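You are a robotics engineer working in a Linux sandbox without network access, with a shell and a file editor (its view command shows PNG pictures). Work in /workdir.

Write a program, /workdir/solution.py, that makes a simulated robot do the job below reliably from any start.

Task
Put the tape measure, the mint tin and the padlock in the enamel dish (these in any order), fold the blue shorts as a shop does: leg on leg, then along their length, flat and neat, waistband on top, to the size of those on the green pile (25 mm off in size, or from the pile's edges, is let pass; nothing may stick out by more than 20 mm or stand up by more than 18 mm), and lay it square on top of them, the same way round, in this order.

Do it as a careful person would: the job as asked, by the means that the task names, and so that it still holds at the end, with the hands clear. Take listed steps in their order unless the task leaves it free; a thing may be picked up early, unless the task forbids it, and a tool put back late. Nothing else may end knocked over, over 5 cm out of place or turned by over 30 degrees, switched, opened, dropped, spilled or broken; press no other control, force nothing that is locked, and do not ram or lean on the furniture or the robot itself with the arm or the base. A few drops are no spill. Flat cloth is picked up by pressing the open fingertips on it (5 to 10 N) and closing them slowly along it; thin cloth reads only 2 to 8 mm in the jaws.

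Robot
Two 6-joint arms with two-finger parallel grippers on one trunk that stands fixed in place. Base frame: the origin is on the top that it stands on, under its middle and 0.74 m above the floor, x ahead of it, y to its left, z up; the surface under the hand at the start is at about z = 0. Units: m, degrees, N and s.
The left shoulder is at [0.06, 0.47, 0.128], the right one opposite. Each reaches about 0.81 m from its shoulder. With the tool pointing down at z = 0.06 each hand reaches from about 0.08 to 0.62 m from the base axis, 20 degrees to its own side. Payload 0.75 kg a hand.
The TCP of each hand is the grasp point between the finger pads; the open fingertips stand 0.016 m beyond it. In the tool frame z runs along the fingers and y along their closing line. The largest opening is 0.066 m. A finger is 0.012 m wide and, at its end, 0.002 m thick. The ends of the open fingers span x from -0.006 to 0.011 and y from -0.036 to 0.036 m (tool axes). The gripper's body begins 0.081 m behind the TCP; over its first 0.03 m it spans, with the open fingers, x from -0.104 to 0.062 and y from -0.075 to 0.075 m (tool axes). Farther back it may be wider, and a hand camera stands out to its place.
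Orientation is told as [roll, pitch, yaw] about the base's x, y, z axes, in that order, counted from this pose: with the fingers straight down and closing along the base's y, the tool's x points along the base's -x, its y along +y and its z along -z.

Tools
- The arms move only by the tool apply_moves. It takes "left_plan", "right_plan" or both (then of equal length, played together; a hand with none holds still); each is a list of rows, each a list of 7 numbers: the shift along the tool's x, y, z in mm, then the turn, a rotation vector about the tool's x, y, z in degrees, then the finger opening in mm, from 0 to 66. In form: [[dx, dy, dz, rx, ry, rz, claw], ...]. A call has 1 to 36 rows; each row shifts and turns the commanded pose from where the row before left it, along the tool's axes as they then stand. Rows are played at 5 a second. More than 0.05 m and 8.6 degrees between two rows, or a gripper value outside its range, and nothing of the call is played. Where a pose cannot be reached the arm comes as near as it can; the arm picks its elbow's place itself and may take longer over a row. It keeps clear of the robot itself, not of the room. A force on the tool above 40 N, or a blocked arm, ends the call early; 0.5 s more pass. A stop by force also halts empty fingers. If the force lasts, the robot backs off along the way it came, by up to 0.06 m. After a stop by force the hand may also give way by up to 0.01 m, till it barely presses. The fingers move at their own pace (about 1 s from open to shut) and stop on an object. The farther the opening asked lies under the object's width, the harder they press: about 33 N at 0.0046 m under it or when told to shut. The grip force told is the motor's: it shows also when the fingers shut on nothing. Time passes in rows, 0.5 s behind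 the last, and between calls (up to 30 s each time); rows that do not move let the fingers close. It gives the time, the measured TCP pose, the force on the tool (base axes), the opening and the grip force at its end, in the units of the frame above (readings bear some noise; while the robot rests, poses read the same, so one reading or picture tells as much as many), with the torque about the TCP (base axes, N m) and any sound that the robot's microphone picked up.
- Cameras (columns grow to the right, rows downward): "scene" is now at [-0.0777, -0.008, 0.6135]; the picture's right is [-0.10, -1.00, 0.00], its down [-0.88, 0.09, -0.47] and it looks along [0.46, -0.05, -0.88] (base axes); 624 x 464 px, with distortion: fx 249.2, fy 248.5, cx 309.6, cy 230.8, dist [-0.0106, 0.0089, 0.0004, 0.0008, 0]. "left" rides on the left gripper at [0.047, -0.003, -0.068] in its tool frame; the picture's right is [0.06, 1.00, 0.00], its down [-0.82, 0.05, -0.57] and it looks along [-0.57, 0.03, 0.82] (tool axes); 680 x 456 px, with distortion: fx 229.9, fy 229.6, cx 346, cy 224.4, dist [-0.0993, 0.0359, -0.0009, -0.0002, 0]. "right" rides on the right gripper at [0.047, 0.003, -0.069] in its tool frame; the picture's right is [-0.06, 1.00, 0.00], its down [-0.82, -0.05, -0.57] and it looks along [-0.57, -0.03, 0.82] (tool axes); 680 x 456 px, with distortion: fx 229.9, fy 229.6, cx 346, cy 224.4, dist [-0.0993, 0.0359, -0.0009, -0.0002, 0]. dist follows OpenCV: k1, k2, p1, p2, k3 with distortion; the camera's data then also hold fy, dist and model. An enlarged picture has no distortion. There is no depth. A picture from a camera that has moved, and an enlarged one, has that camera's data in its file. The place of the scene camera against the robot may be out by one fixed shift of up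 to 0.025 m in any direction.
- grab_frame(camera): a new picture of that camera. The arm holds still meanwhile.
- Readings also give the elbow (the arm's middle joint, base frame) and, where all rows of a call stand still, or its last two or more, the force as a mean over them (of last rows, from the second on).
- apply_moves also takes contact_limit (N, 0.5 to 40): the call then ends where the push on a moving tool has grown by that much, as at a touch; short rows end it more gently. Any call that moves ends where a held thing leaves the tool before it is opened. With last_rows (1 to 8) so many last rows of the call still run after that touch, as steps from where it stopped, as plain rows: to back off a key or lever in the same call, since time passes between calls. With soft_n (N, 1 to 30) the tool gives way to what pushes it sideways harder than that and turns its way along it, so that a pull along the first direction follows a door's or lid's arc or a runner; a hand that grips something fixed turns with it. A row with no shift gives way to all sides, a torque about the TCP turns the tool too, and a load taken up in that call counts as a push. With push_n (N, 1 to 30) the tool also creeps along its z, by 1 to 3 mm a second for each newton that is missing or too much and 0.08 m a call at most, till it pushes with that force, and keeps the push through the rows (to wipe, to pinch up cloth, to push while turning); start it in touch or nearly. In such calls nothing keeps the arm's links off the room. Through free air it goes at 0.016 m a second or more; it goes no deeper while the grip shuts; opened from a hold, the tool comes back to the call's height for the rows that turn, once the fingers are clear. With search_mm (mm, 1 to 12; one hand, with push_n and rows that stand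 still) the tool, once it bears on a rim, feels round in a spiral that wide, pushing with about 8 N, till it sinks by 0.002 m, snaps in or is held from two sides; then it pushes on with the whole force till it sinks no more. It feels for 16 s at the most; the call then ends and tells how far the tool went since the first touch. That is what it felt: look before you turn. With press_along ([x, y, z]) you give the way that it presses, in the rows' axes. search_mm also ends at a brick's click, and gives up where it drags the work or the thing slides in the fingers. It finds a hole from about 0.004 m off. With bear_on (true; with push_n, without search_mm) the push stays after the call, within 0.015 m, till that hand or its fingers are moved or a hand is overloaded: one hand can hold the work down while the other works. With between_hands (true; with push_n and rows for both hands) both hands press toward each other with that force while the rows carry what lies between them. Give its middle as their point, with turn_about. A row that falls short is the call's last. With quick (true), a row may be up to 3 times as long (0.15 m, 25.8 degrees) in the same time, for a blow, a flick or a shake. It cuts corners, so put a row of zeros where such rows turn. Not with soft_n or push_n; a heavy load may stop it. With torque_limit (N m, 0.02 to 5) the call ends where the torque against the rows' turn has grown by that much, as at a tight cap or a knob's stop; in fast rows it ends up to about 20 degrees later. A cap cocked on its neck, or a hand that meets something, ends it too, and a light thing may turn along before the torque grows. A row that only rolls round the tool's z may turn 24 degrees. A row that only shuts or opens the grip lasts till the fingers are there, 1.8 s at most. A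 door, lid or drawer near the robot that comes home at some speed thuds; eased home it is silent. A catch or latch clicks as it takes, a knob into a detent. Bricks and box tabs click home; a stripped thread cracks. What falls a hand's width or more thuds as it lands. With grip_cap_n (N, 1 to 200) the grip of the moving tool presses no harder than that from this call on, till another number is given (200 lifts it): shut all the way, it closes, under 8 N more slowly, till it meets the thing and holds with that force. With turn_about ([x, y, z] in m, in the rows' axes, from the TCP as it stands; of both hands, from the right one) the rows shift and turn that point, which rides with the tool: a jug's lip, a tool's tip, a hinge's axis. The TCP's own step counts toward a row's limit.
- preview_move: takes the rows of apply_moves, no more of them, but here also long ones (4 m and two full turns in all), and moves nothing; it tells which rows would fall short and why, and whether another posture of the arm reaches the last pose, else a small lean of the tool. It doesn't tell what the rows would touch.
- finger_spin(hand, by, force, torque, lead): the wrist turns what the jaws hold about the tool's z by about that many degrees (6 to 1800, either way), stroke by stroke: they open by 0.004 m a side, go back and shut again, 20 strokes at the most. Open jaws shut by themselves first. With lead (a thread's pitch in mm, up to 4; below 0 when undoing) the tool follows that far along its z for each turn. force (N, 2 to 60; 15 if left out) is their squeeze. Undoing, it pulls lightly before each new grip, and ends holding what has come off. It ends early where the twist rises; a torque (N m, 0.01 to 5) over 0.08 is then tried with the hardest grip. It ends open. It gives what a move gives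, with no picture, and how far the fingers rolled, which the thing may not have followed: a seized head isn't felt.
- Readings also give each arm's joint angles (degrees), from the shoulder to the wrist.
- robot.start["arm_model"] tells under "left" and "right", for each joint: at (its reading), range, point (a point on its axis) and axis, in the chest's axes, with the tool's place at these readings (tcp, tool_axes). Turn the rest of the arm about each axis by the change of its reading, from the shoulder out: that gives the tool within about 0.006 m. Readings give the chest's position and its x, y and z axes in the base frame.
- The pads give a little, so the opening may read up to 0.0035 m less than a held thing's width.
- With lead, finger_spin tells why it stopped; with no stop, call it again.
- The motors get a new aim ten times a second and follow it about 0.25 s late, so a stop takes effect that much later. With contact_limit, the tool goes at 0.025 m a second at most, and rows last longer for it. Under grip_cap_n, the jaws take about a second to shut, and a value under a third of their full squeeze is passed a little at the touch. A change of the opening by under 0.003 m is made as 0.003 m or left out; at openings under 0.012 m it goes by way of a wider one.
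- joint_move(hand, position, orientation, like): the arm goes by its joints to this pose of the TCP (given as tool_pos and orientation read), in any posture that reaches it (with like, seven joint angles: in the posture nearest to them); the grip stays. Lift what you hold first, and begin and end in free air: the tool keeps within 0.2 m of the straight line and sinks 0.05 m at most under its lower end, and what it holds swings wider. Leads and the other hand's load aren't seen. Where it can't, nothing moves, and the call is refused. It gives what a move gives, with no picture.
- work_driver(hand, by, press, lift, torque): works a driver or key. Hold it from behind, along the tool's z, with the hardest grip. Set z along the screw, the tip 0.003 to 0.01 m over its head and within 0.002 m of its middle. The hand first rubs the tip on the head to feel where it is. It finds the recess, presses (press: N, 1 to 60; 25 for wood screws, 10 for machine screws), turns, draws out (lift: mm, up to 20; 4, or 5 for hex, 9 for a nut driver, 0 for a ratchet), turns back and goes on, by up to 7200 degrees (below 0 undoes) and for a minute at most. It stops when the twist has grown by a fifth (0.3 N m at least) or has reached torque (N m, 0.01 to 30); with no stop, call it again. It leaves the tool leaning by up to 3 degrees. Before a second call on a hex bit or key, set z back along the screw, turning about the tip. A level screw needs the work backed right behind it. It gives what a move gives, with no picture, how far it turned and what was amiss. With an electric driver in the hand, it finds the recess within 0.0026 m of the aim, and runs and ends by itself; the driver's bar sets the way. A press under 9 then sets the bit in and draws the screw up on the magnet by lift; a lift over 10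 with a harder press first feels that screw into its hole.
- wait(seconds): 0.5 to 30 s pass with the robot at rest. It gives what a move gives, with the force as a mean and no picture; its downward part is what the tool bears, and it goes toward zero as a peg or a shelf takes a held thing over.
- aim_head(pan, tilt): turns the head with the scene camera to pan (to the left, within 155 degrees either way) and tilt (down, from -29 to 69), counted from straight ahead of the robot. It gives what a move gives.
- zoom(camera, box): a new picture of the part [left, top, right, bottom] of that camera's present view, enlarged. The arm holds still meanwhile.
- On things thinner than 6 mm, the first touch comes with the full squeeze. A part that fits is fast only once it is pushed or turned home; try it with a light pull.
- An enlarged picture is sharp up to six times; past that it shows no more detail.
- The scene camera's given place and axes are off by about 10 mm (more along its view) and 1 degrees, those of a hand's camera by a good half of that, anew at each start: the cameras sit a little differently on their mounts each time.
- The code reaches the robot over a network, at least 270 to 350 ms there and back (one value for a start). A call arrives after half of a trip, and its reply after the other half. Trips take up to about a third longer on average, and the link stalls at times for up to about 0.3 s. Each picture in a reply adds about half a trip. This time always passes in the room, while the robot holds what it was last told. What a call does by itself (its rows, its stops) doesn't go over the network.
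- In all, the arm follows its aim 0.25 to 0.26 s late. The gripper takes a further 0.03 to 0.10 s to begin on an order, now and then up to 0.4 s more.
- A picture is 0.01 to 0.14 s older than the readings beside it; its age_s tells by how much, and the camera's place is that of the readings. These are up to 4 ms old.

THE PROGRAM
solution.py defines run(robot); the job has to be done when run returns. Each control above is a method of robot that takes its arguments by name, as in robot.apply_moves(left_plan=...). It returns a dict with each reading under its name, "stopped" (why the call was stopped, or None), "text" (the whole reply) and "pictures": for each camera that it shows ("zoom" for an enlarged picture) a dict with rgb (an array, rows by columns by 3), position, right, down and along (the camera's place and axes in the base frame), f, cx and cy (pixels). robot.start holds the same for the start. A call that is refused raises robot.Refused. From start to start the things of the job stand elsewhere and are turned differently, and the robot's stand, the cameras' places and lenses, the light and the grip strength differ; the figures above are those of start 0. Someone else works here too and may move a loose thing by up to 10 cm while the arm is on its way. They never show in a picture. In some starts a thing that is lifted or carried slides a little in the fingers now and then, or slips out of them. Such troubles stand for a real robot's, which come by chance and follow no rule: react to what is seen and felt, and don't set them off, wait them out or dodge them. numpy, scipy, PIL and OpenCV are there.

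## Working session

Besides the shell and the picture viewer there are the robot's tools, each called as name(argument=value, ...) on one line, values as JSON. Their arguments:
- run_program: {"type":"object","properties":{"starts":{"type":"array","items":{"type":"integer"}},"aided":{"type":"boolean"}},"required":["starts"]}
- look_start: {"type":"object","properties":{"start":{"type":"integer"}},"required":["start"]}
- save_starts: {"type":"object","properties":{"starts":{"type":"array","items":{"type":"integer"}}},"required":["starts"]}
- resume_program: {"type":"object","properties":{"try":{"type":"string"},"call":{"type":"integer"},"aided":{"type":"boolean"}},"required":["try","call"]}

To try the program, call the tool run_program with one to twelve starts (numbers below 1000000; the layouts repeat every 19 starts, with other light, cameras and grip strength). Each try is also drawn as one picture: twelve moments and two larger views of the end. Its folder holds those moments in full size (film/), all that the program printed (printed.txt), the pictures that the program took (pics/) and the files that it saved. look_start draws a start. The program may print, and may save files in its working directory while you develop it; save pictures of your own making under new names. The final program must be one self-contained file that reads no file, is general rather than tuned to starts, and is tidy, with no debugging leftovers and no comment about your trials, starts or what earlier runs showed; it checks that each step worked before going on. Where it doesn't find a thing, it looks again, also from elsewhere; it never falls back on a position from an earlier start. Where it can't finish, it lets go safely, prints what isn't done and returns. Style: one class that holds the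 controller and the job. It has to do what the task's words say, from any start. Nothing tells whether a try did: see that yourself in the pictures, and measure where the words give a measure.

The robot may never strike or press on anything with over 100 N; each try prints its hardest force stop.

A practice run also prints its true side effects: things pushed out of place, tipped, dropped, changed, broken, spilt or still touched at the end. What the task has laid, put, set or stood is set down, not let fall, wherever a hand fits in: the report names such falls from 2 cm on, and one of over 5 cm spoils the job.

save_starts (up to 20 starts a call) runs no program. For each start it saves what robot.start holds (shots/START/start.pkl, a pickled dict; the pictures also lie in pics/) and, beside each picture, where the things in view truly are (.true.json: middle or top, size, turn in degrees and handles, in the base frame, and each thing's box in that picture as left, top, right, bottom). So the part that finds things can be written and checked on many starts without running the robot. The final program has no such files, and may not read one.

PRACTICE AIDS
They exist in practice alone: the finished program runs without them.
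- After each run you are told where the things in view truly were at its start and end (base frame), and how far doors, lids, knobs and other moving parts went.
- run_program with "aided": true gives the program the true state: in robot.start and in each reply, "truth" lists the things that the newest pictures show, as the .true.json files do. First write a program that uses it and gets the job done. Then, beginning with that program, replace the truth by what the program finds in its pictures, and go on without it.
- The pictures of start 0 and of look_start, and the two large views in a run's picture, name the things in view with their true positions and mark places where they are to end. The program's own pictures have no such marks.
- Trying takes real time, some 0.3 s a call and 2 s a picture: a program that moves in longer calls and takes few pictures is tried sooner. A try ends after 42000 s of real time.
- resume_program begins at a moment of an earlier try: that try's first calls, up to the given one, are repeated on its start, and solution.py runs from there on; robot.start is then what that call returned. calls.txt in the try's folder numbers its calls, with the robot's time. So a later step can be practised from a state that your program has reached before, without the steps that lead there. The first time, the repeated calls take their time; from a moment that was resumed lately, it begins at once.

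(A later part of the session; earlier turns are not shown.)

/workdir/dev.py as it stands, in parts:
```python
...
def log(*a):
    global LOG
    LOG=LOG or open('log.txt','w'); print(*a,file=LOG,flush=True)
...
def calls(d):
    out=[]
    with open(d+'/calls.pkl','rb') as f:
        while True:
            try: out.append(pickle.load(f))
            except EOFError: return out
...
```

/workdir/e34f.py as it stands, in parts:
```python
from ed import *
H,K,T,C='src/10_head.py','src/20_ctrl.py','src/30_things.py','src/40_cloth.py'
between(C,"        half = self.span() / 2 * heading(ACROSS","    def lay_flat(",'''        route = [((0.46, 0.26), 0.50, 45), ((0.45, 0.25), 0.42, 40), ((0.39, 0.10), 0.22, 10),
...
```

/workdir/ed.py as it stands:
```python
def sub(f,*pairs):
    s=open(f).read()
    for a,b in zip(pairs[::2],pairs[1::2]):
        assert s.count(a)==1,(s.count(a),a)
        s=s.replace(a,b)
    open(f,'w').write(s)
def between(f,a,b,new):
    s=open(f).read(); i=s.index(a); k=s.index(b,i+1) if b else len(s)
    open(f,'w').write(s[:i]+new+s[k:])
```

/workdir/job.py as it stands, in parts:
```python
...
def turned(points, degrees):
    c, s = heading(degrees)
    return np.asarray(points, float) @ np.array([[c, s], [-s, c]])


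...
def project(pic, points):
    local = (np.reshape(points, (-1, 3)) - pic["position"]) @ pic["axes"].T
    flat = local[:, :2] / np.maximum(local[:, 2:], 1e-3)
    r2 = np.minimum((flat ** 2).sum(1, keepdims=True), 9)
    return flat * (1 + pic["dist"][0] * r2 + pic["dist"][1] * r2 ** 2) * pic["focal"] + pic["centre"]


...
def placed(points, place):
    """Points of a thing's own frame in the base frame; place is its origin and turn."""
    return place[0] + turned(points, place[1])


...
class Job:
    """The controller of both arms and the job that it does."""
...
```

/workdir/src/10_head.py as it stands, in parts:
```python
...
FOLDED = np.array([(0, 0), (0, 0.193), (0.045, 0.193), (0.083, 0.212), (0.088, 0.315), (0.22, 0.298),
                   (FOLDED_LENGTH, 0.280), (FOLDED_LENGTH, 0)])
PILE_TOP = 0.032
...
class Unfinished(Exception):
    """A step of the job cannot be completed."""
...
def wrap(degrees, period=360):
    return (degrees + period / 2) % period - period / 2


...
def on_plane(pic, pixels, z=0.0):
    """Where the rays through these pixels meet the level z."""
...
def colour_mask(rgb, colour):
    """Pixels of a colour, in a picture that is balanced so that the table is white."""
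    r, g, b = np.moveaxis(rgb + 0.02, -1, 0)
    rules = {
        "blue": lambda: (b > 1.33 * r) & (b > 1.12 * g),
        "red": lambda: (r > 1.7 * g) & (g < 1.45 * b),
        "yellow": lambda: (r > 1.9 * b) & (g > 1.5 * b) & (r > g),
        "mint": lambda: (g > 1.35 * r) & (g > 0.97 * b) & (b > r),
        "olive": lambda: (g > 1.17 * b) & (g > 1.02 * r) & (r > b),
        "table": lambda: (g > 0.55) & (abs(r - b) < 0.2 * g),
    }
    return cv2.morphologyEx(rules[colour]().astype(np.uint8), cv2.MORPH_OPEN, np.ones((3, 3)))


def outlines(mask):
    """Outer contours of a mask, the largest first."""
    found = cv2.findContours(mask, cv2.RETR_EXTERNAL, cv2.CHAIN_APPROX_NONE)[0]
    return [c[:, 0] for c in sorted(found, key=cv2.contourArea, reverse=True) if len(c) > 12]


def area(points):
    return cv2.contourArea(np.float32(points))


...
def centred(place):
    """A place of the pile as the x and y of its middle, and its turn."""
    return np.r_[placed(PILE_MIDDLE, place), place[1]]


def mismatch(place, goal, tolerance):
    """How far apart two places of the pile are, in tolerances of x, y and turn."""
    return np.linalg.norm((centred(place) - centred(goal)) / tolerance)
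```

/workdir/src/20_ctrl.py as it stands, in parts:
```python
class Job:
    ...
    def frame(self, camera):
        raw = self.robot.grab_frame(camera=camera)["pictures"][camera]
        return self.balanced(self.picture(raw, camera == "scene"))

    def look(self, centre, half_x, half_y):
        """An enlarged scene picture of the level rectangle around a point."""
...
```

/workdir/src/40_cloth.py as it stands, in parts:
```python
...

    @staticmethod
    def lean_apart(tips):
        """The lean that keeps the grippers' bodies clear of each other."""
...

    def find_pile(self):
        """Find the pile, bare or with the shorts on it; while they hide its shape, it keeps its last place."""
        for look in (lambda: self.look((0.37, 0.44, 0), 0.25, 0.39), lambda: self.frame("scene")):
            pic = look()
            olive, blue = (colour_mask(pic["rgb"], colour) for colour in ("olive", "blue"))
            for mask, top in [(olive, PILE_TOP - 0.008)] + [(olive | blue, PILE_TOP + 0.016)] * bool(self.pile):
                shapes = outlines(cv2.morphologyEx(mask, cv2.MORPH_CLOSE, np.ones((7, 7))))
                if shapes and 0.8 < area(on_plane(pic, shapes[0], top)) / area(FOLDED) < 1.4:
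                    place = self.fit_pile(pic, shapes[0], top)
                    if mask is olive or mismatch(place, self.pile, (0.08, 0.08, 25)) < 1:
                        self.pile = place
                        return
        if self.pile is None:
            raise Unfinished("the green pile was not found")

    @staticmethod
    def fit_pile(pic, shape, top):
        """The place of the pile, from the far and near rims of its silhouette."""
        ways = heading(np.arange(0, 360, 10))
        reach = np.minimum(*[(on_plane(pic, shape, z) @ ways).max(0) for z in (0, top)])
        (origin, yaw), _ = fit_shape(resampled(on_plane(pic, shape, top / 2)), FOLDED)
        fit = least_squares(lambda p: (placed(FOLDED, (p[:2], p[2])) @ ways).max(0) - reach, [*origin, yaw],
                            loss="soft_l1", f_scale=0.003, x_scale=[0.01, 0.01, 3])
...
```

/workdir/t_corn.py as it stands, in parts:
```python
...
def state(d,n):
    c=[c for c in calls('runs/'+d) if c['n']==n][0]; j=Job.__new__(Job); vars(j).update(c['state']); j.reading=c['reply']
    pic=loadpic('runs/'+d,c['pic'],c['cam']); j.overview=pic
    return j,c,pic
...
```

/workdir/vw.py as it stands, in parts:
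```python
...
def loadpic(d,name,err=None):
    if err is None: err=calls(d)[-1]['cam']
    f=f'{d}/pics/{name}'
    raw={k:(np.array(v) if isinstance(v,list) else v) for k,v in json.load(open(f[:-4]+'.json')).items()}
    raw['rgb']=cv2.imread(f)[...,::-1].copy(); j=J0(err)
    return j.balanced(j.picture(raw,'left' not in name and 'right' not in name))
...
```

```bash
cd /workdir && cat sol034.py dev.py t_pm.py t_corn.py brief.sh t_round.py pick.py; cat t_meas.py
```

```text
import sys; sys.path.insert(0,'/workdir')
from dev import *
import job
STARTS=[95,96,97,98,99,100,101,103,104,106,108,112]
FLIP=(97,103)
class Stop(Exception): pass
class Dev(Job):
    film=False
    def snap(s,hs=HANDS):
        m=np.mean([s.tip(h) for h in hs],0); s.look(m-(0,0,m[2]/2),.27,.28)
    def carry(s,*a,**k):
        try: super().carry(*a,**k)
        finally:
            if s.film: s.snap()
    def profile(s):
        P={'left':at(placed((.17,.46),s.pile),.05),'right':at(placed((.16,-.17),s.pile),.055)}
        for h in HANDS:
            s.move({h:(P[h]+.1*UP,s.pitched(s.pile[1]-90*SIDE[h],40),66)},{h:(P[h],None,None)})
            s.robot.zoom(camera=h,box=[216,190,476,364]); s.park(h)
    def fold_across(s,e,p):
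        log('== strip',p,round(fit_shape(e,LEG_ON_LEG)[1],3),'pile',s.pile); s.film=True
        try: super().fold_across(e,p)
        finally: s.film=False
        log('== overhang',s.overhang()); s.profile()
        raise Stop('landed')
    def survey(s,whole=False):
        e=super().survey(whole)
        if not whole: log('  area %.2f flat %.3f strip %.3f'%(area(e)/area(FLAT),fit_shape(e,FLAT)[1],fit_shape(e,LEG_ON_LEG)[1]))
        return e
    def lay_flat(s):
        if s.flip==1: s.flip=2; s.lay_across()
        else: super().lay_flat()
    def spread(s,*a):
        s.rounds+=1
        if time.time()-s.robot.t0>6800 or s.rounds>9: raise Stop('time')
        super().spread(*a)
        if s.flip==2: s.flip=0; s.last_hold='across'
        log('  hold',s.last_hold,[t for _,t in s.laid])
    def hang(s):
        d=super().hang(); log('  span %.3f drop %.2f'%(s.span(),d)); return d
    def let_go(s):
        log('  setback',sys.exc_info()[1]); super().let_go()
trace(Dev,'find_waistband','wide_grips','end_grips','seam_ends','plan_push','side_lane','face_up')
def run(robot):
    j=make(Dev,robot); k=j.k=STARTS.index(j.start_no); j.rounds=0; j.flip=int(j.start_no in FLIP)
    job.FOLD_SKEW=(0,0,.005)[k%3]; job.FOLD_OPENING=(50,42)[k%2]; job.ABOVE_HEM=(.045,.045,.075,.075)[k%4]; log('variant',job.FOLD_SKEW,job.FOLD_OPENING,job.ABOVE_HEM)
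    try:
        try: j.run()
        except Stop as e: log('STOP',e); print('STOP',e); j.check_dish()
    except Exception: log(traceback.format_exc()); print(traceback.format_exc()[-300:])
"""dev wrapper: logs calls, truth and method results"""
import sys, time, pickle, numpy as np, functools, traceback, os
np.set_printoptions(precision=4,suppress=True,linewidth=220,legacy='1.25')
from job import *
class Spy:
    def __init__(s,robot):
        s._r=robot; s.Refused=robot.Refused; s.start=robot.start; s.t0=time.time(); s.n=0; s.truth={}; s.f=open('calls.pkl','wb'); s.job=None; s.t=0
        s._truth(s.start)
    def _truth(s,r):
        for t in r.get('truth',[]):
            if t['name']!='folded green shorts' or t['centre'][2]>.016: s.truth[t['name']]=t
    def __getattr__(s,name):
        def call(**kw):
            r=getattr(s._r,name)(**kw); s.n+=1; s._truth(r); s.t=r.get('time',s.t)
            pics=sorted(p for p in os.listdir('pics') if p.endswith('png')) if r['pictures'] else []
            pickle.dump(dict(n=s.n,name=name,kw=kw,reply={k:v for k,v in r.items() if k!='pictures'},aim=dict(s.job.aim),state={k:v for k,v in vars(s.job).items() if k not in("robot","reading","overview")},pic=pics[-1] if pics else None,cam=s.job.camera_error),s.f); s.f.flush()
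            who=[f.name for f in traceback.extract_stack() if f.filename.endswith(('job.py','solution.py')) and f.name not in('move','play','step','look','frame')][-1]
            if name=='apply_moves':
                for h in HANDS:
                    if h+'_plan' in kw:
                        p=np.array(r[h+'_tool_pos'])
                        log(f"#{s.n} {r['time']:.1f}|{time.time()-s.t0:.0f} {who} {h[0]} p={np.round(p,3)} e={np.round((p-s.job.aim[h][0])*1000)} F={r[h+'_contact_force']} w={r[h+'_grip_width']*1000:.1f}",r['stopped'] or '')
            elif pics:
                t=s.truth.get('blue shorts'); s.pic=pics[-1]
                log(f"#{s.n} {who} {pics[-1]}",(t['own_corners'],t['neck'],t['lies_open'],t['top_z']) if t and t['top_z']!=.089 else '')
            return r
        return call
LOG=None
def log(*a):
    global LOG
    LOG=LOG or open('log.txt','w'); print(*a,file=LOG,flush=True)
def trace(cls,*names):
    for n in names:
        def w(f,n=n):
            @functools.wraps(f)
            def g(self,*a,**k):
                r=f(self,*a,**k); log('  >',n,[x for x in a if isinstance(x,str)],str(r)[:300].replace('\n',' ')); return r
            return g
        setattr(cls,n,w(getattr(cls,n)))
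def make(cls,robot):
    spy=Spy(robot); j=cls(spy); spy.job=j; j.start_no=int(os.getcwd().split('start')[-1].split('_')[0]); return j
def calls(d):
    out=[]
    with open(d+'/calls.pkl','rb') as f:
        while True:
            try: out.append(pickle.load(f))
            except EOFError: return out
def resume(cls,robot,d,n):
    j=make(cls,robot); j.robot.n=n; c=[c for c in calls('/workdir/runs/'+d) if c['n']==n][0]
    vars(j).update(c['state'])
    if c['name']=='joint_move': h=c['kw']['hand']; j.aim[h]=j.rest_pose(h)
    j.overview=j.frame('scene'); return j
from t_corn import *
ims=[]
for a in sys.argv[2:]:
    s,n=a.split('#'); d=f'{sys.argv[1]}_start{s}'; j,c,pic=state(d,int(n)); im=np.ascontiguousarray(pic['raw']['rgb'][...,::-1])
    m=cv2.morphologyEx(colour_mask(pic['rgb'],'olive'),cv2.MORPH_CLOSE,np.ones((7,7))); o=outlines(m)
    cv2.polylines(im,[x.astype(np.int32) for x in o[:3]],True,(0,0,255),1)
    e=[x for x in calls('runs/'+d) if x['n']>int(n)][1]['state']['pile']
    if e: cv2.polylines(im,[project(pic,[at(p,.032) for p in placed(FOLDED,e)]).astype(np.int32)],True,(255,0,255),1)
    cv2.putText(im,a,(4,30),0,.8,(0,0,255),2); ims.append(cv2.copyMakeBorder(im,0,max(0,int(im.shape[1]*.7)-im.shape[0]),0,0,0)[:int(im.shape[1]*.7)])
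mont(ims,'v/a.png',3,640)
"""t_corn.py DIR#CALL[@z] ...: top views with the found outline, true corners and the pile template"""
import sys
from dev import *
from vw import loadpic,top
from mont import mont
def state(d,n):
    c=[c for c in calls('runs/'+d) if c['n']==n][0]; j=Job.__new__(Job); vars(j).update(c['state']); j.reading=c['reply']
    pic=loadpic('runs/'+d,c['pic'],c['cam']); j.overview=pic
    return j,c,pic
if __name__=='__main__':
  ims=[]
  for a in sys.argv[1:]:
    b,z=(a+'@0').split('@')[:2]; d,n=b.split('#'); j,c,pic=state(d,int(n)); edge=j.edge_in(pic)
    t=[t for t in c['reply'].get('truth',[]) if 'blue' in t['name']]
    y1=(edge[:,1].max()+edge[:,1].min())/2+.35
    im=top(pic,.1,.65,y1-.7,y1,z=float(z),gain=1.3); px=lambda p:(int((y1-p[1])*1000),int((.65-p[0])*1000))
    cv2.polylines(im,[np.array([px(p) for p in placed(FOLDED,j.pile)])],True,(0,255,0),1)
    for p in (t[0]['corners'] if t else []): cv2.circle(im,px(p),5,(0,0,255),1)
    for p in (t[0]['own_corners']+[t[0]['neck']] if t else []): cv2.circle(im,px(p),3,(0,255,255),-1)
    cv2.putText(im,a,(4,40),0,.6,(0,0,255),2); ims.append(im)
  mont(ims,'v/a.png',min(len(ims),3),640)
for d in runs/$1_*; do echo "== ${d##*start} $(grep variant $d/log.txt) $(grep -oE '^#[0-9]+ [0-9.]+\|[0-9]+' $d/log.txt | tail -1)"; awk '/^#[0-9]+ survey .*zoom/{n=$1} /^  area/{printf "| %s a%s f%s ",n,$2,$4} /^  span/{printf "s%s d%s ",$2,$4} /^  hold/{printf "%s ",$2} /^  setback/{printf "!%s-%s ",$3,$4} /> side_lane/{printf "FOLD1 "} /> slide_pile/{printf "pile%.3f ",$4} /== overhang/{printf "%s",$0}' $d/log.txt | sed 's/0\././g'; echo; done
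"""t_round.py RUN COLS START[:first[:last]]..: spreading rounds; red=W, yellow=H, green=grips"""
import sys,re
from t_corn import *
ims=[]; cols=int(sys.argv[2])
for a in sys.argv[3:]:
    s,f,l=(a.split(':')+['',''])[:3]; d=f'{sys.argv[1]}_start{s}'; L=open(f'runs/{d}/log.txt').read().split('\n'); C={c['n']:c for c in calls('runs/'+d)}
    idx=[i for i,x in enumerate(L) if x.startswith('  area')]+[len(L)]
    for i,k in list(zip(idx,idx[1:]))[int(f or 1):int(l or 99)]:
        n=int(L[i-1].split()[0][1:]); c=C[n]; pic=loadpic('runs/'+d,c['pic'],c['cam']); im=top(pic,.05,.65,-.33,.42,z=.005,gain=1.4); px=lambda p:(int((.42-p[1])*1000),int((.65-p[0])*1000))
        t=[t for t in c['reply']['truth'] if 'blue' in t['name']][0]
        for q,p in enumerate(t['own_corners']): cv2.circle(im,px(p),9,(0,255,255) if q<2 else (0,0,255),-1)
        for x in L[i:k]:
            m=re.match(r'#(\d+) \S+ pinch (\w) .*w=([\d.]+)',x)
            if m and float(m[3])<25:
                h={'l':'left','r':'right'}[m[2]]; p,R=C[int(m[1])]['aim'][h]; cv2.circle(im,px(p+TIP*R[:,2]),13,(0,255,0) if float(m[3])>.3 else (255,0,255),3)
        txt=' '.join(x.split(None,1)[1] for x in L[i:k] if x.startswith(('  span','  hold')))
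        cv2.putText(im,f'{s}#{n} '+txt.replace('drop ','').replace('0.','.'),(4,36),0,1.3,(0,0,255),3); ims.append(im)
mont(ims,'v/a.png',cols,1980//cols)
"""dev: montage of given calls' pictures: pick.py out cols w run start#call ..."""
import sys,re,cv2,numpy as np
from mont import mont
out,cols,w,run=sys.argv[1:5]; ims=[]
for a in sys.argv[5:]:
    s,n=a.split('#'); d=f'runs/{run}_start{s}'
    m=re.search(rf'^#{n} (\w+) (\d+_\w+.png)',open(d+'/log.txt').read(),re.M); im=cv2.imread(f'{d}/pics/{m[2]}')
    if m[1]=='hang' and 'scene' in m[2]: im=im[:300,110:510]
    im=np.clip(im*(210/np.percentile(im,90)),0,255).astype(np.uint8); k=min(640/im.shape[1],480/im.shape[0]); im=cv2.resize(im,None,fx=k,fy=k,interpolation=cv2.INTER_AREA if k<1 else cv2.INTER_CUBIC)
    o=np.zeros((480,640,3),np.uint8); o[:im.shape[0],:im.shape[1]]=im[:480,:640]; cv2.putText(o,a,(4,22),0,.8,(0,0,255),2); ims.append(o)
mont(ims,out,int(cols),int(w))
import sys,glob,re
from dev import *
for d in sorted(sum([glob.glob(f'runs/{a}_*') for a in sys.argv[1:]],[])):
    L=open(d+'/log.txt').read(); C={c['n']:c for c in calls(d)}
    for m in re.finditer(r'#(\d+) overhang.*\n(.*)',L):
        c=C[int(m[1])]; T=c['reply'].get('truth')
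        if not T: continue
        b=[t for t in T if 'blue' in t['name']][0]; g=max([t for t in T if 'green' in t['name']],key=lambda t:t['centre'][2])
        if len(sys.argv)==2 and d.endswith('99'): print(b,g)
        P=(np.array(g['centre'][:2])-turned((.139,.1585),g['yaw']-90),g['yaw']-90); f=lambda p:(1000*within(np.array(p)[...,:2],P)).round().astype(int).tolist()
        e=c['state']['pile']; lo=np.array(f(b['corners']+b['own_corners']))
        print(d[5:8],d[14:],'top',b['top_z'],'size',b.get('size'),'box',lo.min(0),lo.max(0)-(278,317),'own',f(b['own_corners']),'mid',f(b['centre']),'est',f(placed((.139,.1585),e))-np.array([139,158]),round(e[1]-P[1]),m[2][11:])
```

```bash
cd /workdir && export OMP_NUM_THREADS=1 && cat vw.py mont.py ed.py && cat > t_ol.py <<'E'
import glob,re
from t_corn import *
for d in sorted(glob.glob('runs/034_*')+glob.glob('runs/033_*')+glob.glob('runs/015_*')):
    L=open(d+'/log.txt').read(); m=re.search(r'^#(\d+) (<lambda>|find_pile) ',L,re.M)
    if not m: continue
    j,c,pic=state(d[5:],int(m[1])); T=c['reply'].get('truth',[])
    G=[t for t in T if 'green' in t['name']]
    if not G: continue
    g=max(G,key=lambda t:t['centre'][2]); P=(np.array(g['centre'][:2])-turned((.139,.1585),g['yaw']-90),g['yaw']-90)
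    pts=[at(p,.03) for p in placed([(a,b) for a in np.linspace(.03,.25,20) for b in np.linspace(.02,.18,20)],P)]
    px=project(pic,pts).astype(int); ok=(px>=0).all(1)&(px<pic['rgb'].shape[1::-1]).all(1); px=px[ok]
    v=pic['rgb'][px[:,1],px[:,0]]+.02; r,g_,b=v.T
    q=lambda x:np.percentile(x,[3,50,97]).round(2)
    pts=[at(p,0) for p in placed([(a,b) for a in np.linspace(.0,.25,20) for b in (-.03,-.02,-.012,.335,.35)],P)]
    px=project(pic,pts).astype(int); ok=(px>=0).all(1)&(px<pic['rgb'].shape[1::-1]).all(1); px=px[ok]
    w=pic['rgb'][px[:,1],px[:,0]]+.02
    print(d[5:],'g',q(g_),'g/b',q(g_/b),'g/r',q(g_/r),'r/b',q(r/b),'| around g/b',q(w[:,1]/w[:,2]))
E
python t_ol.py
```

```text
"""dev: load a run's picture with its calibration, top views"""
import json,cv2,numpy as np,glob
from dev import *
class J0(Job):
    def __init__(s,err): s.camera_error=err
def loadpic(d,name,err=None):
    if err is None: err=calls(d)[-1]['cam']
    f=f'{d}/pics/{name}'
    raw={k:(np.array(v) if isinstance(v,list) else v) for k,v in json.load(open(f[:-4]+'.json')).items()}
    raw['rgb']=cv2.imread(f)[...,::-1].copy(); j=J0(err)
    return j.balanced(j.picture(raw,'left' not in name and 'right' not in name))
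def top(pic,x0,x1,y0,y1,res=.001,z=0,grid=.1,gain=1):
    xs=np.arange(x1,x0,-res); ys=np.arange(y1,y0,-res); X,Y=np.meshgrid(xs,ys,indexing='ij')
    u=project(pic,np.c_[X.ravel(),Y.ravel(),np.full(X.size,z)]).reshape(*X.shape,2).astype(np.float32)
    im=cv2.remap(pic['raw']['rgb'][...,::-1].copy(),u[...,0],u[...,1],cv2.INTER_CUBIC)
    im=np.clip(im*float(gain),0,255).astype(np.uint8)
    if grid:
        for x in np.arange(np.ceil(x0/grid)*grid,x1,grid):
            r=int(round((x1-x)/res)); cv2.putText(im,f'{x:.2f}',(0,r),0,.4,(0,0,255))
            for y in np.arange(np.ceil(y0/grid)*grid,y1,grid):
                c=int(round((y1-y)/res)); cv2.drawMarker(im,(c,r),(0,0,255),0,7)
        for y in np.arange(np.ceil(y0/grid)*grid,y1,grid): cv2.putText(im,f'{y:.2f}',(int((y1-y)/res),len(xs)-4),0,.4,(0,0,255))
    return im
import sys,cv2,numpy as np
def mont(files,out,cols=3,w=624):
    ims=[]
    for f in files:
        im=cv2.imread(f) if isinstance(f,str) else f
        s=w/im.shape[1]
        im=cv2.resize(im,(w,int(im.shape[0]*s)),interpolation=cv2.INTER_AREA if s<1 else cv2.INTER_CUBIC)
        if isinstance(f,str): cv2.putText(im,'/'.join(f.replace('/pics','').split('/')[-2:])[:-4],(4,14),0,0.45,(0,0,255),1)
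        ims.append(im)
    h=max(i.shape[0] for i in ims)
    ims=[cv2.copyMakeBorder(i,0,h-i.shape[0],0,0,0) for i in ims]
    while len(ims)%cols: ims.append(ims[0]*0)
    cv2.imwrite(out,np.vstack([np.hstack(ims[i:i+cols]) for i in range(0,len(ims),cols)]))
if __name__=='__main__':
    mont(sys.argv[4:],sys.argv[1],int(sys.argv[2]),int(sys.argv[3]))
def sub(f,*pairs):
    s=open(f).read()
    for a,b in zip(pairs[::2],pairs[1::2]):
        assert s.count(a)==1,(s.count(a),a)
        s=s.replace(a,b)
    open(f,'w').write(s)
def between(f,a,b,new):
    s=open(f).read(); i=s.index(a); k=s.index(b,i+1) if b else len(s)
    open(f,'w').write(s[:i]+new+s[k:])
015_start57 g [0.53 0.66 0.69] g/b [1.22 1.24 1.27] g/r [1.06 1.07 1.09] r/b [1.14 1.16 1.19] | around g/b [0.99 1.   1.01]
015_start58 g [0.53 0.66 0.68] g/b [1.23 1.26 1.28] g/r [1.07 1.08 1.08] r/b [1.15 1.17 1.19] | around g/b [0.98 0.99 1.01]
015_start59 g [0.56 0.66 0.7 ] g/b [1.23 1.26 1.29] g/r [1.06 1.07 1.08] r/b [1.16 1.18 1.21] | around g/b [0.77 1.   1.01]
015_start61 g [0.57 0.67 0.71] g/b [1.24 1.27 1.29] g/r [1.04 1.05 1.06] r/b [1.18 1.2  1.22] | around g/b [0.99 1.   1.02]
015_start62 g [0.53 0.65 0.68] g/b [1.22 1.24 1.27] g/r [1.06 1.07 1.08] r/b [1.14 1.16 1.18] | around g/b [0.99 1.   1.02]
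015_start64 g [0.53 0.67 0.7 ] g/b [1.24 1.27 1.31] g/r [1.03 1.04 1.06] r/b [1.19 1.22 1.26] | around g/b [0.92 1.   1.02]
015_start66 g [0.6  0.74 0.77] g/b [1.22 1.25 1.28] g/r [1.04 1.05 1.06] r/b [1.17 1.19 1.21] | around g/b [0.96 1.   1.01]
015_start67 g [0.57 0.64 0.68] g/b [1.27 1.29 1.31] g/r [1.04 1.05 1.06] r/b [1.2  1.23 1.25] | around g/b [0.99 1.   1.01]
015_start68 g [0.47 0.64 0.71] g/b [1.24 1.26 1.28] g/r [1.03 1.04 1.05] r/b [1.19 1.21 1.23] | around g/b [1.   1.01 1.02]
015_start69 g [0.55 0.69 0.72] g/b [1.24 1.26 1.29] g/r [1.05 1.06 1.07] r/b [1.17 1.19 1.21] | around g/b [0.98 1.   1.01]
015_start71 g [0.54 0.7  0.73] g/b [1.24 1.27 1.3 ] g/r [1.03 1.04 1.05] r/b [1.2  1.23 1.26] | around g/b [0.96 1.   1.02]
015_start75 g [0.46 0.63 0.68] g/b [1.25 1.28 1.3 ] g/r [1.05 1.06 1.07] r/b [1.18 1.2  1.23] | around g/b [0.99 1.   1.01]
033_start76 g [0.68 0.9  0.96] g/b [1.23 1.25 1.29] g/r [1.03 1.04 1.05] r/b [1.19 1.2  1.24] | around g/b [0.91 0.91 1.01]
033_start77 g [0.55 0.68 0.71] g/b [1.25 1.27 1.3 ] g/r [1.04 1.05 1.06] r/b [1.19 1.21 1.24] | around g/b [0.98 1.   1.01]
033_start78 g [0.57 0.67 0.71] g/b [1.24 1.26 1.28] g/r [1.04 1.05 1.06] r/b [1.18 1.2  1.22] | around g/b [0.8  1.   1.01]
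033_start79 g [0.5  0.68 0.74] g/b [1.24 1.26 1.29] g/r [1.05 1.06 1.08] r/b [1.17 1.19 1.21] | around g/b [1.   1.01 1.02]
033_start80 g [0.61 0.7  0.74] g/b [1.21 1.24 1.26] g/r [1.06 1.07 1.09] r/b [1.14 1.16 1.18] | around g/b [0.99 1.   1.01]
033_start82 g [0.58 0.71 0.74] g/b [1.24 1.26 1.29] g/r [1.04 1.05 1.06] r/b [1.18 1.2  1.23] | around g/b [0.94 1.   1.01]
033_start83 g [0.56 0.7  0.73] g/b [1.25 1.28 1.31] g/r [1.03 1.04 1.05] r/b [1.2  1.22 1.25] | around g/b [0.96 1.   1.02]
033_start84 g [0.5  0.64 0.7 ] g/b [1.23 1.26 1.29] g/r [1.04 1.06 1.07] r/b [1.17 1.2  1.22] | around g/b [1.   1.01 1.02]
033_start86 g [0.48 0.62 0.69] g/b [1.27 1.3  1.32] g/r [1.02 1.03 1.04] r/b [1.23 1.26 1.28] | around g/b [0.97 1.   1.02]
033_start88 g [0.49 0.65 0.69] g/b [1.25 1.27 1.3 ] g/r [1.05 1.06 1.08] r/b [1.18 1.2  1.22] | around g/b [1.   1.   1.01]
033_start90 g [0.52 0.65 0.68] g/b [1.24 1.26 1.28] g/r [1.05 1.06 1.07] r/b [1.16 1.18 1.21] | around g/b [1.   1.01 1.02]
033_start91 g [0.56 0.7  0.74] g/b [1.26 1.28 1.31] g/r [1.03 1.03 1.04] r/b [1.22 1.24 1.27] | around g/b [0.7  0.97 1.  ]
034_start100 g [0.59 0.74 0.78] g/b [1.21 1.24 1.27] g/r [1.05 1.06 1.07] r/b [1.15 1.17 1.2 ] | around g/b [0.95 1.   1.02]
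034_start101 g [0.62 0.75 0.79] g/b [1.23 1.26 1.3 ] g/r [1.04 1.06 1.07] r/b [1.17 1.2  1.23] | around g/b [0.97 1.   1.02]
034_start103 g [0.59 0.72 0.76] g/b [1.24 1.26 1.28] g/r [1.06 1.07 1.08] r/b [1.16 1.18 1.2 ] | around g/b [1.   1.01 1.02]
034_start104 g [0.63 0.75 0.79] g/b [1.23 1.25 1.28] g/r [1.03 1.04 1.05] r/b [1.18 1.21 1.23] | around g/b [0.94 0.99 1.01]
034_start106 g [0.56 0.67 0.7 ] g/b [1.25 1.27 1.29] g/r [1.05 1.06 1.07] r/b [1.18 1.2  1.22] | around g/b [0.99 1.   1.01]
034_start108 g [0.57 0.7  0.73] g/b [1.24 1.27 1.3 ] g/r [1.03 1.04 1.05] r/b [1.19 1.22 1.25] | around g/b [0.97 1.   1.02]
034_start112 g [0.53 0.69 0.74] g/b [1.26 1.29 1.32] g/r [1.02 1.03 1.04] r/b [1.23 1.26 1.28] | around g/b [0.97 1.   1.01]
034_start95 g [0.54 0.67 0.7 ] g/b [1.22 1.26 1.29] g/r [1.05 1.07 1.08] r/b [1.15 1.18 1.21] | around g/b [0.99 1.   1.01]
034_start96 g [0.54 0.7  0.74] g/b [1.25 1.28 1.31] g/r [1.01 1.02 1.03] r/b [1.23 1.25 1.29] | around g/b [0.97 0.99 1.01]
034_start97 g [0.57 0.68 0.71] g/b [1.24 1.27 1.29] g/r [1.05 1.06 1.07] r/b [1.18 1.2  1.22] | around g/b [0.77 1.   1.01]
034_start98 g [0.55 0.71 0.74] g/b [1.24 1.26 1.29] g/r [1.06 1.07 1.08] r/b [1.16 1.18 1.2 ] | around g/b [0.99 1.   1.01]
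034_start99 g [0.54 0.69 0.76] g/b [1.24 1.26 1.29] g/r [1.03 1.03 1.04] r/b [1.2  1.22 1.24] | around g/b [0.98 1.   1.01]
```

```bash
cd /workdir && export OMP_NUM_THREADS=1 && cp -r src src_034 && python - <<'E'
from ed import *
sub('src/10_head.py','"olive": lambda: (g > 1.17 * b) & (g > 1.02 * r) & (r > b),','"olive": lambda: (g > 1.15 * b) & (g > 0.96 * r) & (r > 1.05 * b),',
'''        "table": lambda: (g > 0.55) & (abs(r - b) < 0.2 * g),
''','')
between('src/40_cloth.py','    def find_pile(self):','    @staticmethod\n    def fit_pile','''    def find_pile(self):
        """Find the pile; False while the shorts hide its shape, and it keeps its last place."""
        place = self.pile_in(self.look((0.37, 0.44, 0), 0.25, 0.39)) or self.pile_in(self.frame("scene"))
        self.pile = place or self.pile
        if self.pile is None:
            raise Unfinished("the green pile was not found")
        return place is not None

    def pile_in(self, pic):
        """The place of the pile in a picture, bare or with the shorts lying on it."""
        table = [(0.08, 0, 0), (self.far_edge + 0.05, 0, 0), (self.far_edge + 0.05, 0.86, 0), (0.08, 0.86, 0)]
        table = cv2.fillPoly(np.zeros(pic["rgb"].shape[:2], np.uint8), [np.int32(project(pic, table))], 1)
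        olive, blue = (colour_mask(pic["rgb"], colour) & table for colour in ("olive", "blue"))
        for mask, top in [(olive, PILE_TOP - 0.008)] + [(olive | blue, PILE_TOP + 0.016)] * bool(self.pile):
            for shape in outlines(cv2.morphologyEx(mask, cv2.MORPH_CLOSE, np.ones((7, 7))))[:2]:
                if 0.85 < area(on_plane(pic, shape, top)) / area(FOLDED) < 1.4:
                    place = self.fit_pile(pic, shape, top)
                    if mask is olive or mismatch(place, self.pile, (0.08, 0.08, 25)) < 1:
                        return place
        return None

''')
E
grep -n '"table"' src/*.py; sh build.sh && cat > t_pf.py <<'E'
import glob,re
from t_corn import *
for d in sorted(sum([glob.glob(f'runs/{a}_*') for a in sys.argv[1:]],[])):
    L=open(d+'/log.txt').read(); C={c['n']:c for c in calls(d)}; out=[]
    for m in re.finditer(r'^#(\d+) (<lambda>|find_pile) ',L,re.M):
        c=C[int(m[1])]; j=Job.__new__(Job); vars(j).update(c['state']); pic=loadpic(d,c['pic'],c['cam']); T=c['reply'].get('truth',[])
        G=[t for t in T if 'green' in t['name']]
        if not G: continue
        g=max(G,key=lambda t:t['centre'][2]); P=(np.array(g['centre'][:2])-turned((.139,.1585),g['yaw']-90),g['yaw']-90)
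        e=j.pile_in(pic); o=outlines(cv2.morphologyEx(colour_mask(pic['rgb'],'olive'),cv2.MORPH_CLOSE,np.ones((7,7))))
        a=area(on_plane(pic,o[0],.024))/area(FOLDED) if o else 0
        out.append(f"#{m[1]}{'F' if 'scene' in c['pic'] else ''} a{a:.2f} "+('none' if e is None else '%d,%d,%d'%(*(1000*(centred(e)-centred(P))[:2]),wrap(e[1]-P[1],180))))
    print(d[5:],' | '.join(out))
E
python t_pf.py 034 033
```

```text
033_start76 #108 a1.03 -1,0,-1 | #109 a1.03 -1,1,-1 | #125 a1.02 0,0,-1 | #126F a0.97 -1,0,0 | #142 a1.02 0,0,-1 | #143F a0.97 0,0,0 | #160 a1.02 0,0,-1 | #161F a0.96 -1,0,-1 | #184 a1.03 0,0,-1 | #201 a1.03 0,0,-1 | #206 a1.01 0,1,-1 | #237 a0.02 2,0,-2 | #242 a0.04 1,0,-2 | #247 a0.04 2,0,-2 | #252 a0.04 1,0,-3 | #257 a0.04 2,-1,-3
033_start77 #73 a1.04 1,2,-1 | #74 a1.05 1,2,-1 | #90 a1.05 0,1,-1 | #108 a1.05 0,1,-1 | #130 a1.05 0,1,-1 | #143 a1.05 0,1,-1 | #156 a1.05 0,1,-1 | #172 a1.05 0,1,-2 | #178 a1.05 0,1,-1 | #183 a1.04 1,4,-1 | #188 a1.04 2,3,-2 | #193 a1.03 1,4,-1 | #198 a1.03 1,4,0
033_start78 #70 a1.02 0,6,-2 | #71 a1.03 0,6,-2 | #92 a1.04 1,6,-2 | #113 a1.04 1,6,-2 | #126 a1.04 1,5,-2 | #141 a1.04 1,5,-2 | #147 a1.04 1,5,-2 | #152 a1.03 0,5,-1
033_start79 #73 a1.00 0,-2,-2 | #74 a1.00 0,-1,-2 | #90 a1.04 0,-8,-1 | #108 a1.04 0,-8,-1 | #131 a1.04 0,-9,-1 | #148 a1.04 0,-8,-1 | #153 a1.00 -1,0,-1 | #196 a0.02 0,-8,-2 | #201 a0.04 0,-14,0
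033_start80 #70 a0.99 -1,0,-1 | #71 a0.99 -1,1,-1 | #87 a1.00 0,-1,-2 | #102 a1.00 0,-1,-2 | #117 a0.99 0,-1,-2 | #129 a1.00 0,-1,-2 | #145 a1.00 0,-1,-2 | #160 a1.00 0,-2,-2 | #166 a1.00 0,-1,-2 | #171 a1.00 -1,0,-2
033_start82 #70 a1.03 -2,-2,-1 | #71 a1.03 -2,-2,-1 | #93 a1.06 0,-10,0 | #105 a1.06 -1,-10,0 | #120 a1.06 -1,-10,0 | #135 a1.06 -1,-10,0 | #150 a1.06 -1,-10,0 | #156 a1.06 -1,-10,0 | #161 a1.05 0,-10,0
033_start83 #70 a1.02 -1,0,-1 | #71 a1.02 -1,0,-1 | #87 a1.04 1,-3,-1 | #108 a1.04 1,-2,-1 | #121 a1.04 1,-3,-1 | #133 a1.04 1,-3,-1 | #148 a1.04 1,-3,-1 | #163 a1.04 1,-3,-1 | #169 a1.04 1,-2,-1 | #174 a1.01 0,1,0
033_start84 #80 a1.01 0,0,-2 | #81 a1.01 0,0,-2 | #98 a1.01 0,0,-2 | #120 a1.01 0,0,-2 | #137 a1.02 0,0,-2 | #142 a0.99 -1,0,-1 | #147 a1.01 -2,1,-3 | #152 a1.01 -2,0,-1 | #157 a1.01 -2,0,-3 | #161 a1.01 -1,0,-3 | #166 a1.06 -3,-4,-1
033_start86 #73 a1.01 -1,4,-1 | #74 a1.01 -1,4,-1 | #92 a1.05 -1,4,-2 | #112 a1.00 0,4,-2 | #113F a0.92 9,5,-2 | #126 a1.05 -1,4,-2 | #127F a0.93 8,5,-1 | #141 a1.04 -1,3,-2 | #142F a0.92 9,6,-2 | #158 a1.04 -1,3,-2 | #159F a0.91 10,5,-1 | #183 a1.00 0,4,-2 | #184F a0.91 9,6,-2 | #201 a1.04 -1,3,-2 | #202F a0.92 8,5,-1 | #207 a1.02 0,1,-3 | #238 a0.08 0,4,-3 | #243 a0.09 0,5,-2
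033_start88 #70 a1.04 -1,2,-2 | #71 a1.04 -1,2,-2 | #87 a1.06 0,0,0 | #102 a1.07 0,0,0 | #121 a1.06 0,0,0 | #135 a1.07 0,0,0 | #151 a1.06 0,0,0 | #157 a1.06 0,0,0 | #162 a1.03 1,3,-1
033_start90 #70 a1.01 -1,-3,-2 | #71 a1.01 -1,-3,-2 | #90 a1.04 -1,-10,-2 | #106 a1.04 -1,-10,-2 | #127 a1.04 -1,-10,-2 | #142 a1.04 -1,-10,-2 | #156 a1.05 -3,-8,0 | #162 a1.05 -3,-8,0 | #167 a1.04 -3,-7,-1
033_start91 #70 a1.03 0,2,-2 | #71 a1.03 0,3,-2 | #90 a1.05 0,0,-1 | #91F a1.00 0,-2,-2 | #112 a1.05 0,0,-1 | #113F a1.01 0,-2,-2 | #126 a1.05 0,0,-1 | #141 a1.05 0,0,-1 | #142F a1.00 0,-2,-3 | #148 a1.05 0,0,-1 | #149F a1.01 0,-1,-3 | #154 a0.99 0,0,-1 | #159 a1.00 -1,1,-2
034_start100 #73 a1.00 0,0,-2 | #74 a1.00 0,1,-2 | #86 a1.00 0,0,-2 | #104 a1.00 0,1,-2 | #126 a1.00 0,1,-2 | #144 a1.00 0,1,-2 | #149 a1.02 0,1,-1 | #154 a1.01 0,2,-1 | #185 a0.03 7,1,-5 | #190 a0.04 7,1,-4 | #195 a0.04 9,0,-4
034_start101 #73 a0.99 -5,-8,-1 | #74 a0.99 -5,-7,-1 | #94 a1.04 -4,-18,0 | #110 a1.04 -4,-19,0 | #128 a1.04 -4,-19,0 | #141 a1.04 -4,-19,0 | #158 a1.04 -4,-19,0 | #179 a1.04 -4,-19,0 | #197 a1.04 -4,-19,0 | #202 a1.04 0,-17,0 | #207 a1.04 0,-17,1 | #212 a1.03 -3,-14,0 | #245 a0.04 -6,-27,0 | #250 a0.04 -4,-30,0
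034_start103 #70 a1.01 0,0,-2 | #71 a1.01 0,0,-2 | #88 a1.01 0,0,-2 | #105 a1.01 0,0,-2 | #124 a1.04 -2,-1,-2 | #138 a1.04 -2,-1,-2 | #153 a1.04 -2,-1,-2 | #174 a1.03 -2,-2,-2 | #188 a1.04 -2,-1,-2 | #205 a1.03 -2,-2,-2 | #219 a1.04 -2,-1,-2 | #225 a1.04 -2,-1,-2 | #230 a1.01 0,0,-3
034_start104 #104 a1.03 0,0,-2 | #105 a1.03 0,0,-2 | #119 a1.03 0,0,-2 | #136 a1.03 0,1,-2 | #158 a1.03 0,1,-2 | #176 a1.03 0,1,-2 | #181 a1.05 0,-1,0 | #186 a1.02 0,0,-1 | #217 a0.06 6,4,-3 | #222 a0.11 9,7,-3
034_start106 #70 a1.02 2,2,-3 | #71 a1.02 2,2,-3 | #93 a1.04 0,0,-1 | #110 a1.04 0,0,-1 | #127 a1.04 0,0,-1 | #145 a1.04 0,0,-1 | #161 a1.04 0,0,-1 | #176 a1.04 0,0,-1 | #191 a1.04 0,0,-1 | #204 a1.04 0,0,-1 | #210 a1.04 0,0,-1 | #215 a1.03 0,0,-1
034_start108 #70 a1.05 -1,6,-2 | #71 a1.04 -1,5,-2 | #92 a1.05 0,5,-1 | #114 a1.05 0,6,-1 | #132 a1.05 -1,5,-1 | #137 a1.03 0,3,-2 | #142 a1.01 -1,3,-1 | #156 a0.82 -9,-34,5 | #169 a0.77 -28,-39,3 | #184 a1.09 1,3,-1 | #197 a1.09 2,3,0 | #212 a1.09 2,3,0 | #230 a1.09 1,3,-1 | #236 a1.09 2,3,0 | #241 a1.07 0,6,-1 | #246 a1.07 0,6,-1 | #251 a1.07 0,6,0 | #256 a1.07 0,6,-1 | #261 a1.07 0,6,0 | #266 a1.07 0,6,-1 | #271 a1.07 0,6,-1 | #276 a1.07 0,7,-1 | #281 a1.07 0,6,-1 | #286 a1.07 0,7,-1 | #291 a1.07 0,6,-1
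034_start112 #73 a1.03 -1,0,-2 | #74 a1.03 -1,0,-2 | #90 a1.04 -2,-2,0 | #107 a1.03 -1,-2,0 | #108F a0.95 -3,-4,0 | #130 a1.04 -1,-2,0 | #131F a0.96 -3,-4,0 | #149 a1.04 -2,-2,0 | #154 a1.03 0,-1,-1 | #159 a1.01 -1,0,0 | #190 a0.05 -2,-8,-1 | #195 a0.07 0,-8,-2
034_start95 #73 a1.05 -1,2,-1 | #74 a1.05 -1,2,-1 | #93 a1.05 0,0,-1 | #115 a1.05 0,0,-1 | #133 a1.05 0,0,0 | #138 a1.04 0,0,-2 | #143 a1.02 0,1,-1 | #176 a0.03 4,-4,-3 | #181 a0.03 3,-4,-3 | #186 a0.04 6,-1,-3
034_start96 #70 a1.02 0,1,-1 | #71F a0.99 -2,0,0
034_start97 #70 a1.04 0,7,-2 | #71 a1.04 0,7,-2 | #91 a1.06 0,7,-1 | #105 a1.06 0,7,-1 | #119 a1.06 0,7,-1 | #135 a1.06 0,6,-1 | #152 a1.06 0,7,-1 | #171 a1.06 0,7,-1 | #188 a1.06 0,7,-1 | #203 a1.06 0,7,-1 | #219 a1.06 0,7,-1 | #225 a1.06 0,7,-1 | #230 a1.05 0,7,-1
034_start98 #73 a1.01 0,0,-2 | #74 a1.01 0,0,-2 | #93 a1.04 0,-6,-1 | #114 a1.04 0,-6,-1 | #132 a1.04 0,-6,-1 | #137 a1.03 -1,-2,-1 | #142 a1.01 -1,0,-1 | #156 a0.80 -8,-42,6 | #172 a1.00 -1,0,0 | #190 a1.02 -1,-4,0 | #207 a1.02 -1,-4,0 | #222 a1.02 -1,-4,0 | #228 a1.02 -1,-4,0 | #233 a1.01 0,0,-1 | #238 a1.03 0,-3,-1
034_start99 #83 a1.02 -1,3,-1 | #84 a1.02 -1,3,-1 | #100 a1.04 -2,3,-1 | #115 a1.04 -2,2,-1 | #132 a1.04 -2,2,-1 | #153 a1.04 -2,2,-1 | #154F a0.99 -4,0,0 | #176 a1.04 -2,2,-1 | #181 a1.03 -1,2,-2 | #186 a1.02 -1,0,-1 | #217 a0.06 1,-3,-3 | #222 a0.06 1,-3,-3 | #227 a0.10 1,-2,-2
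```

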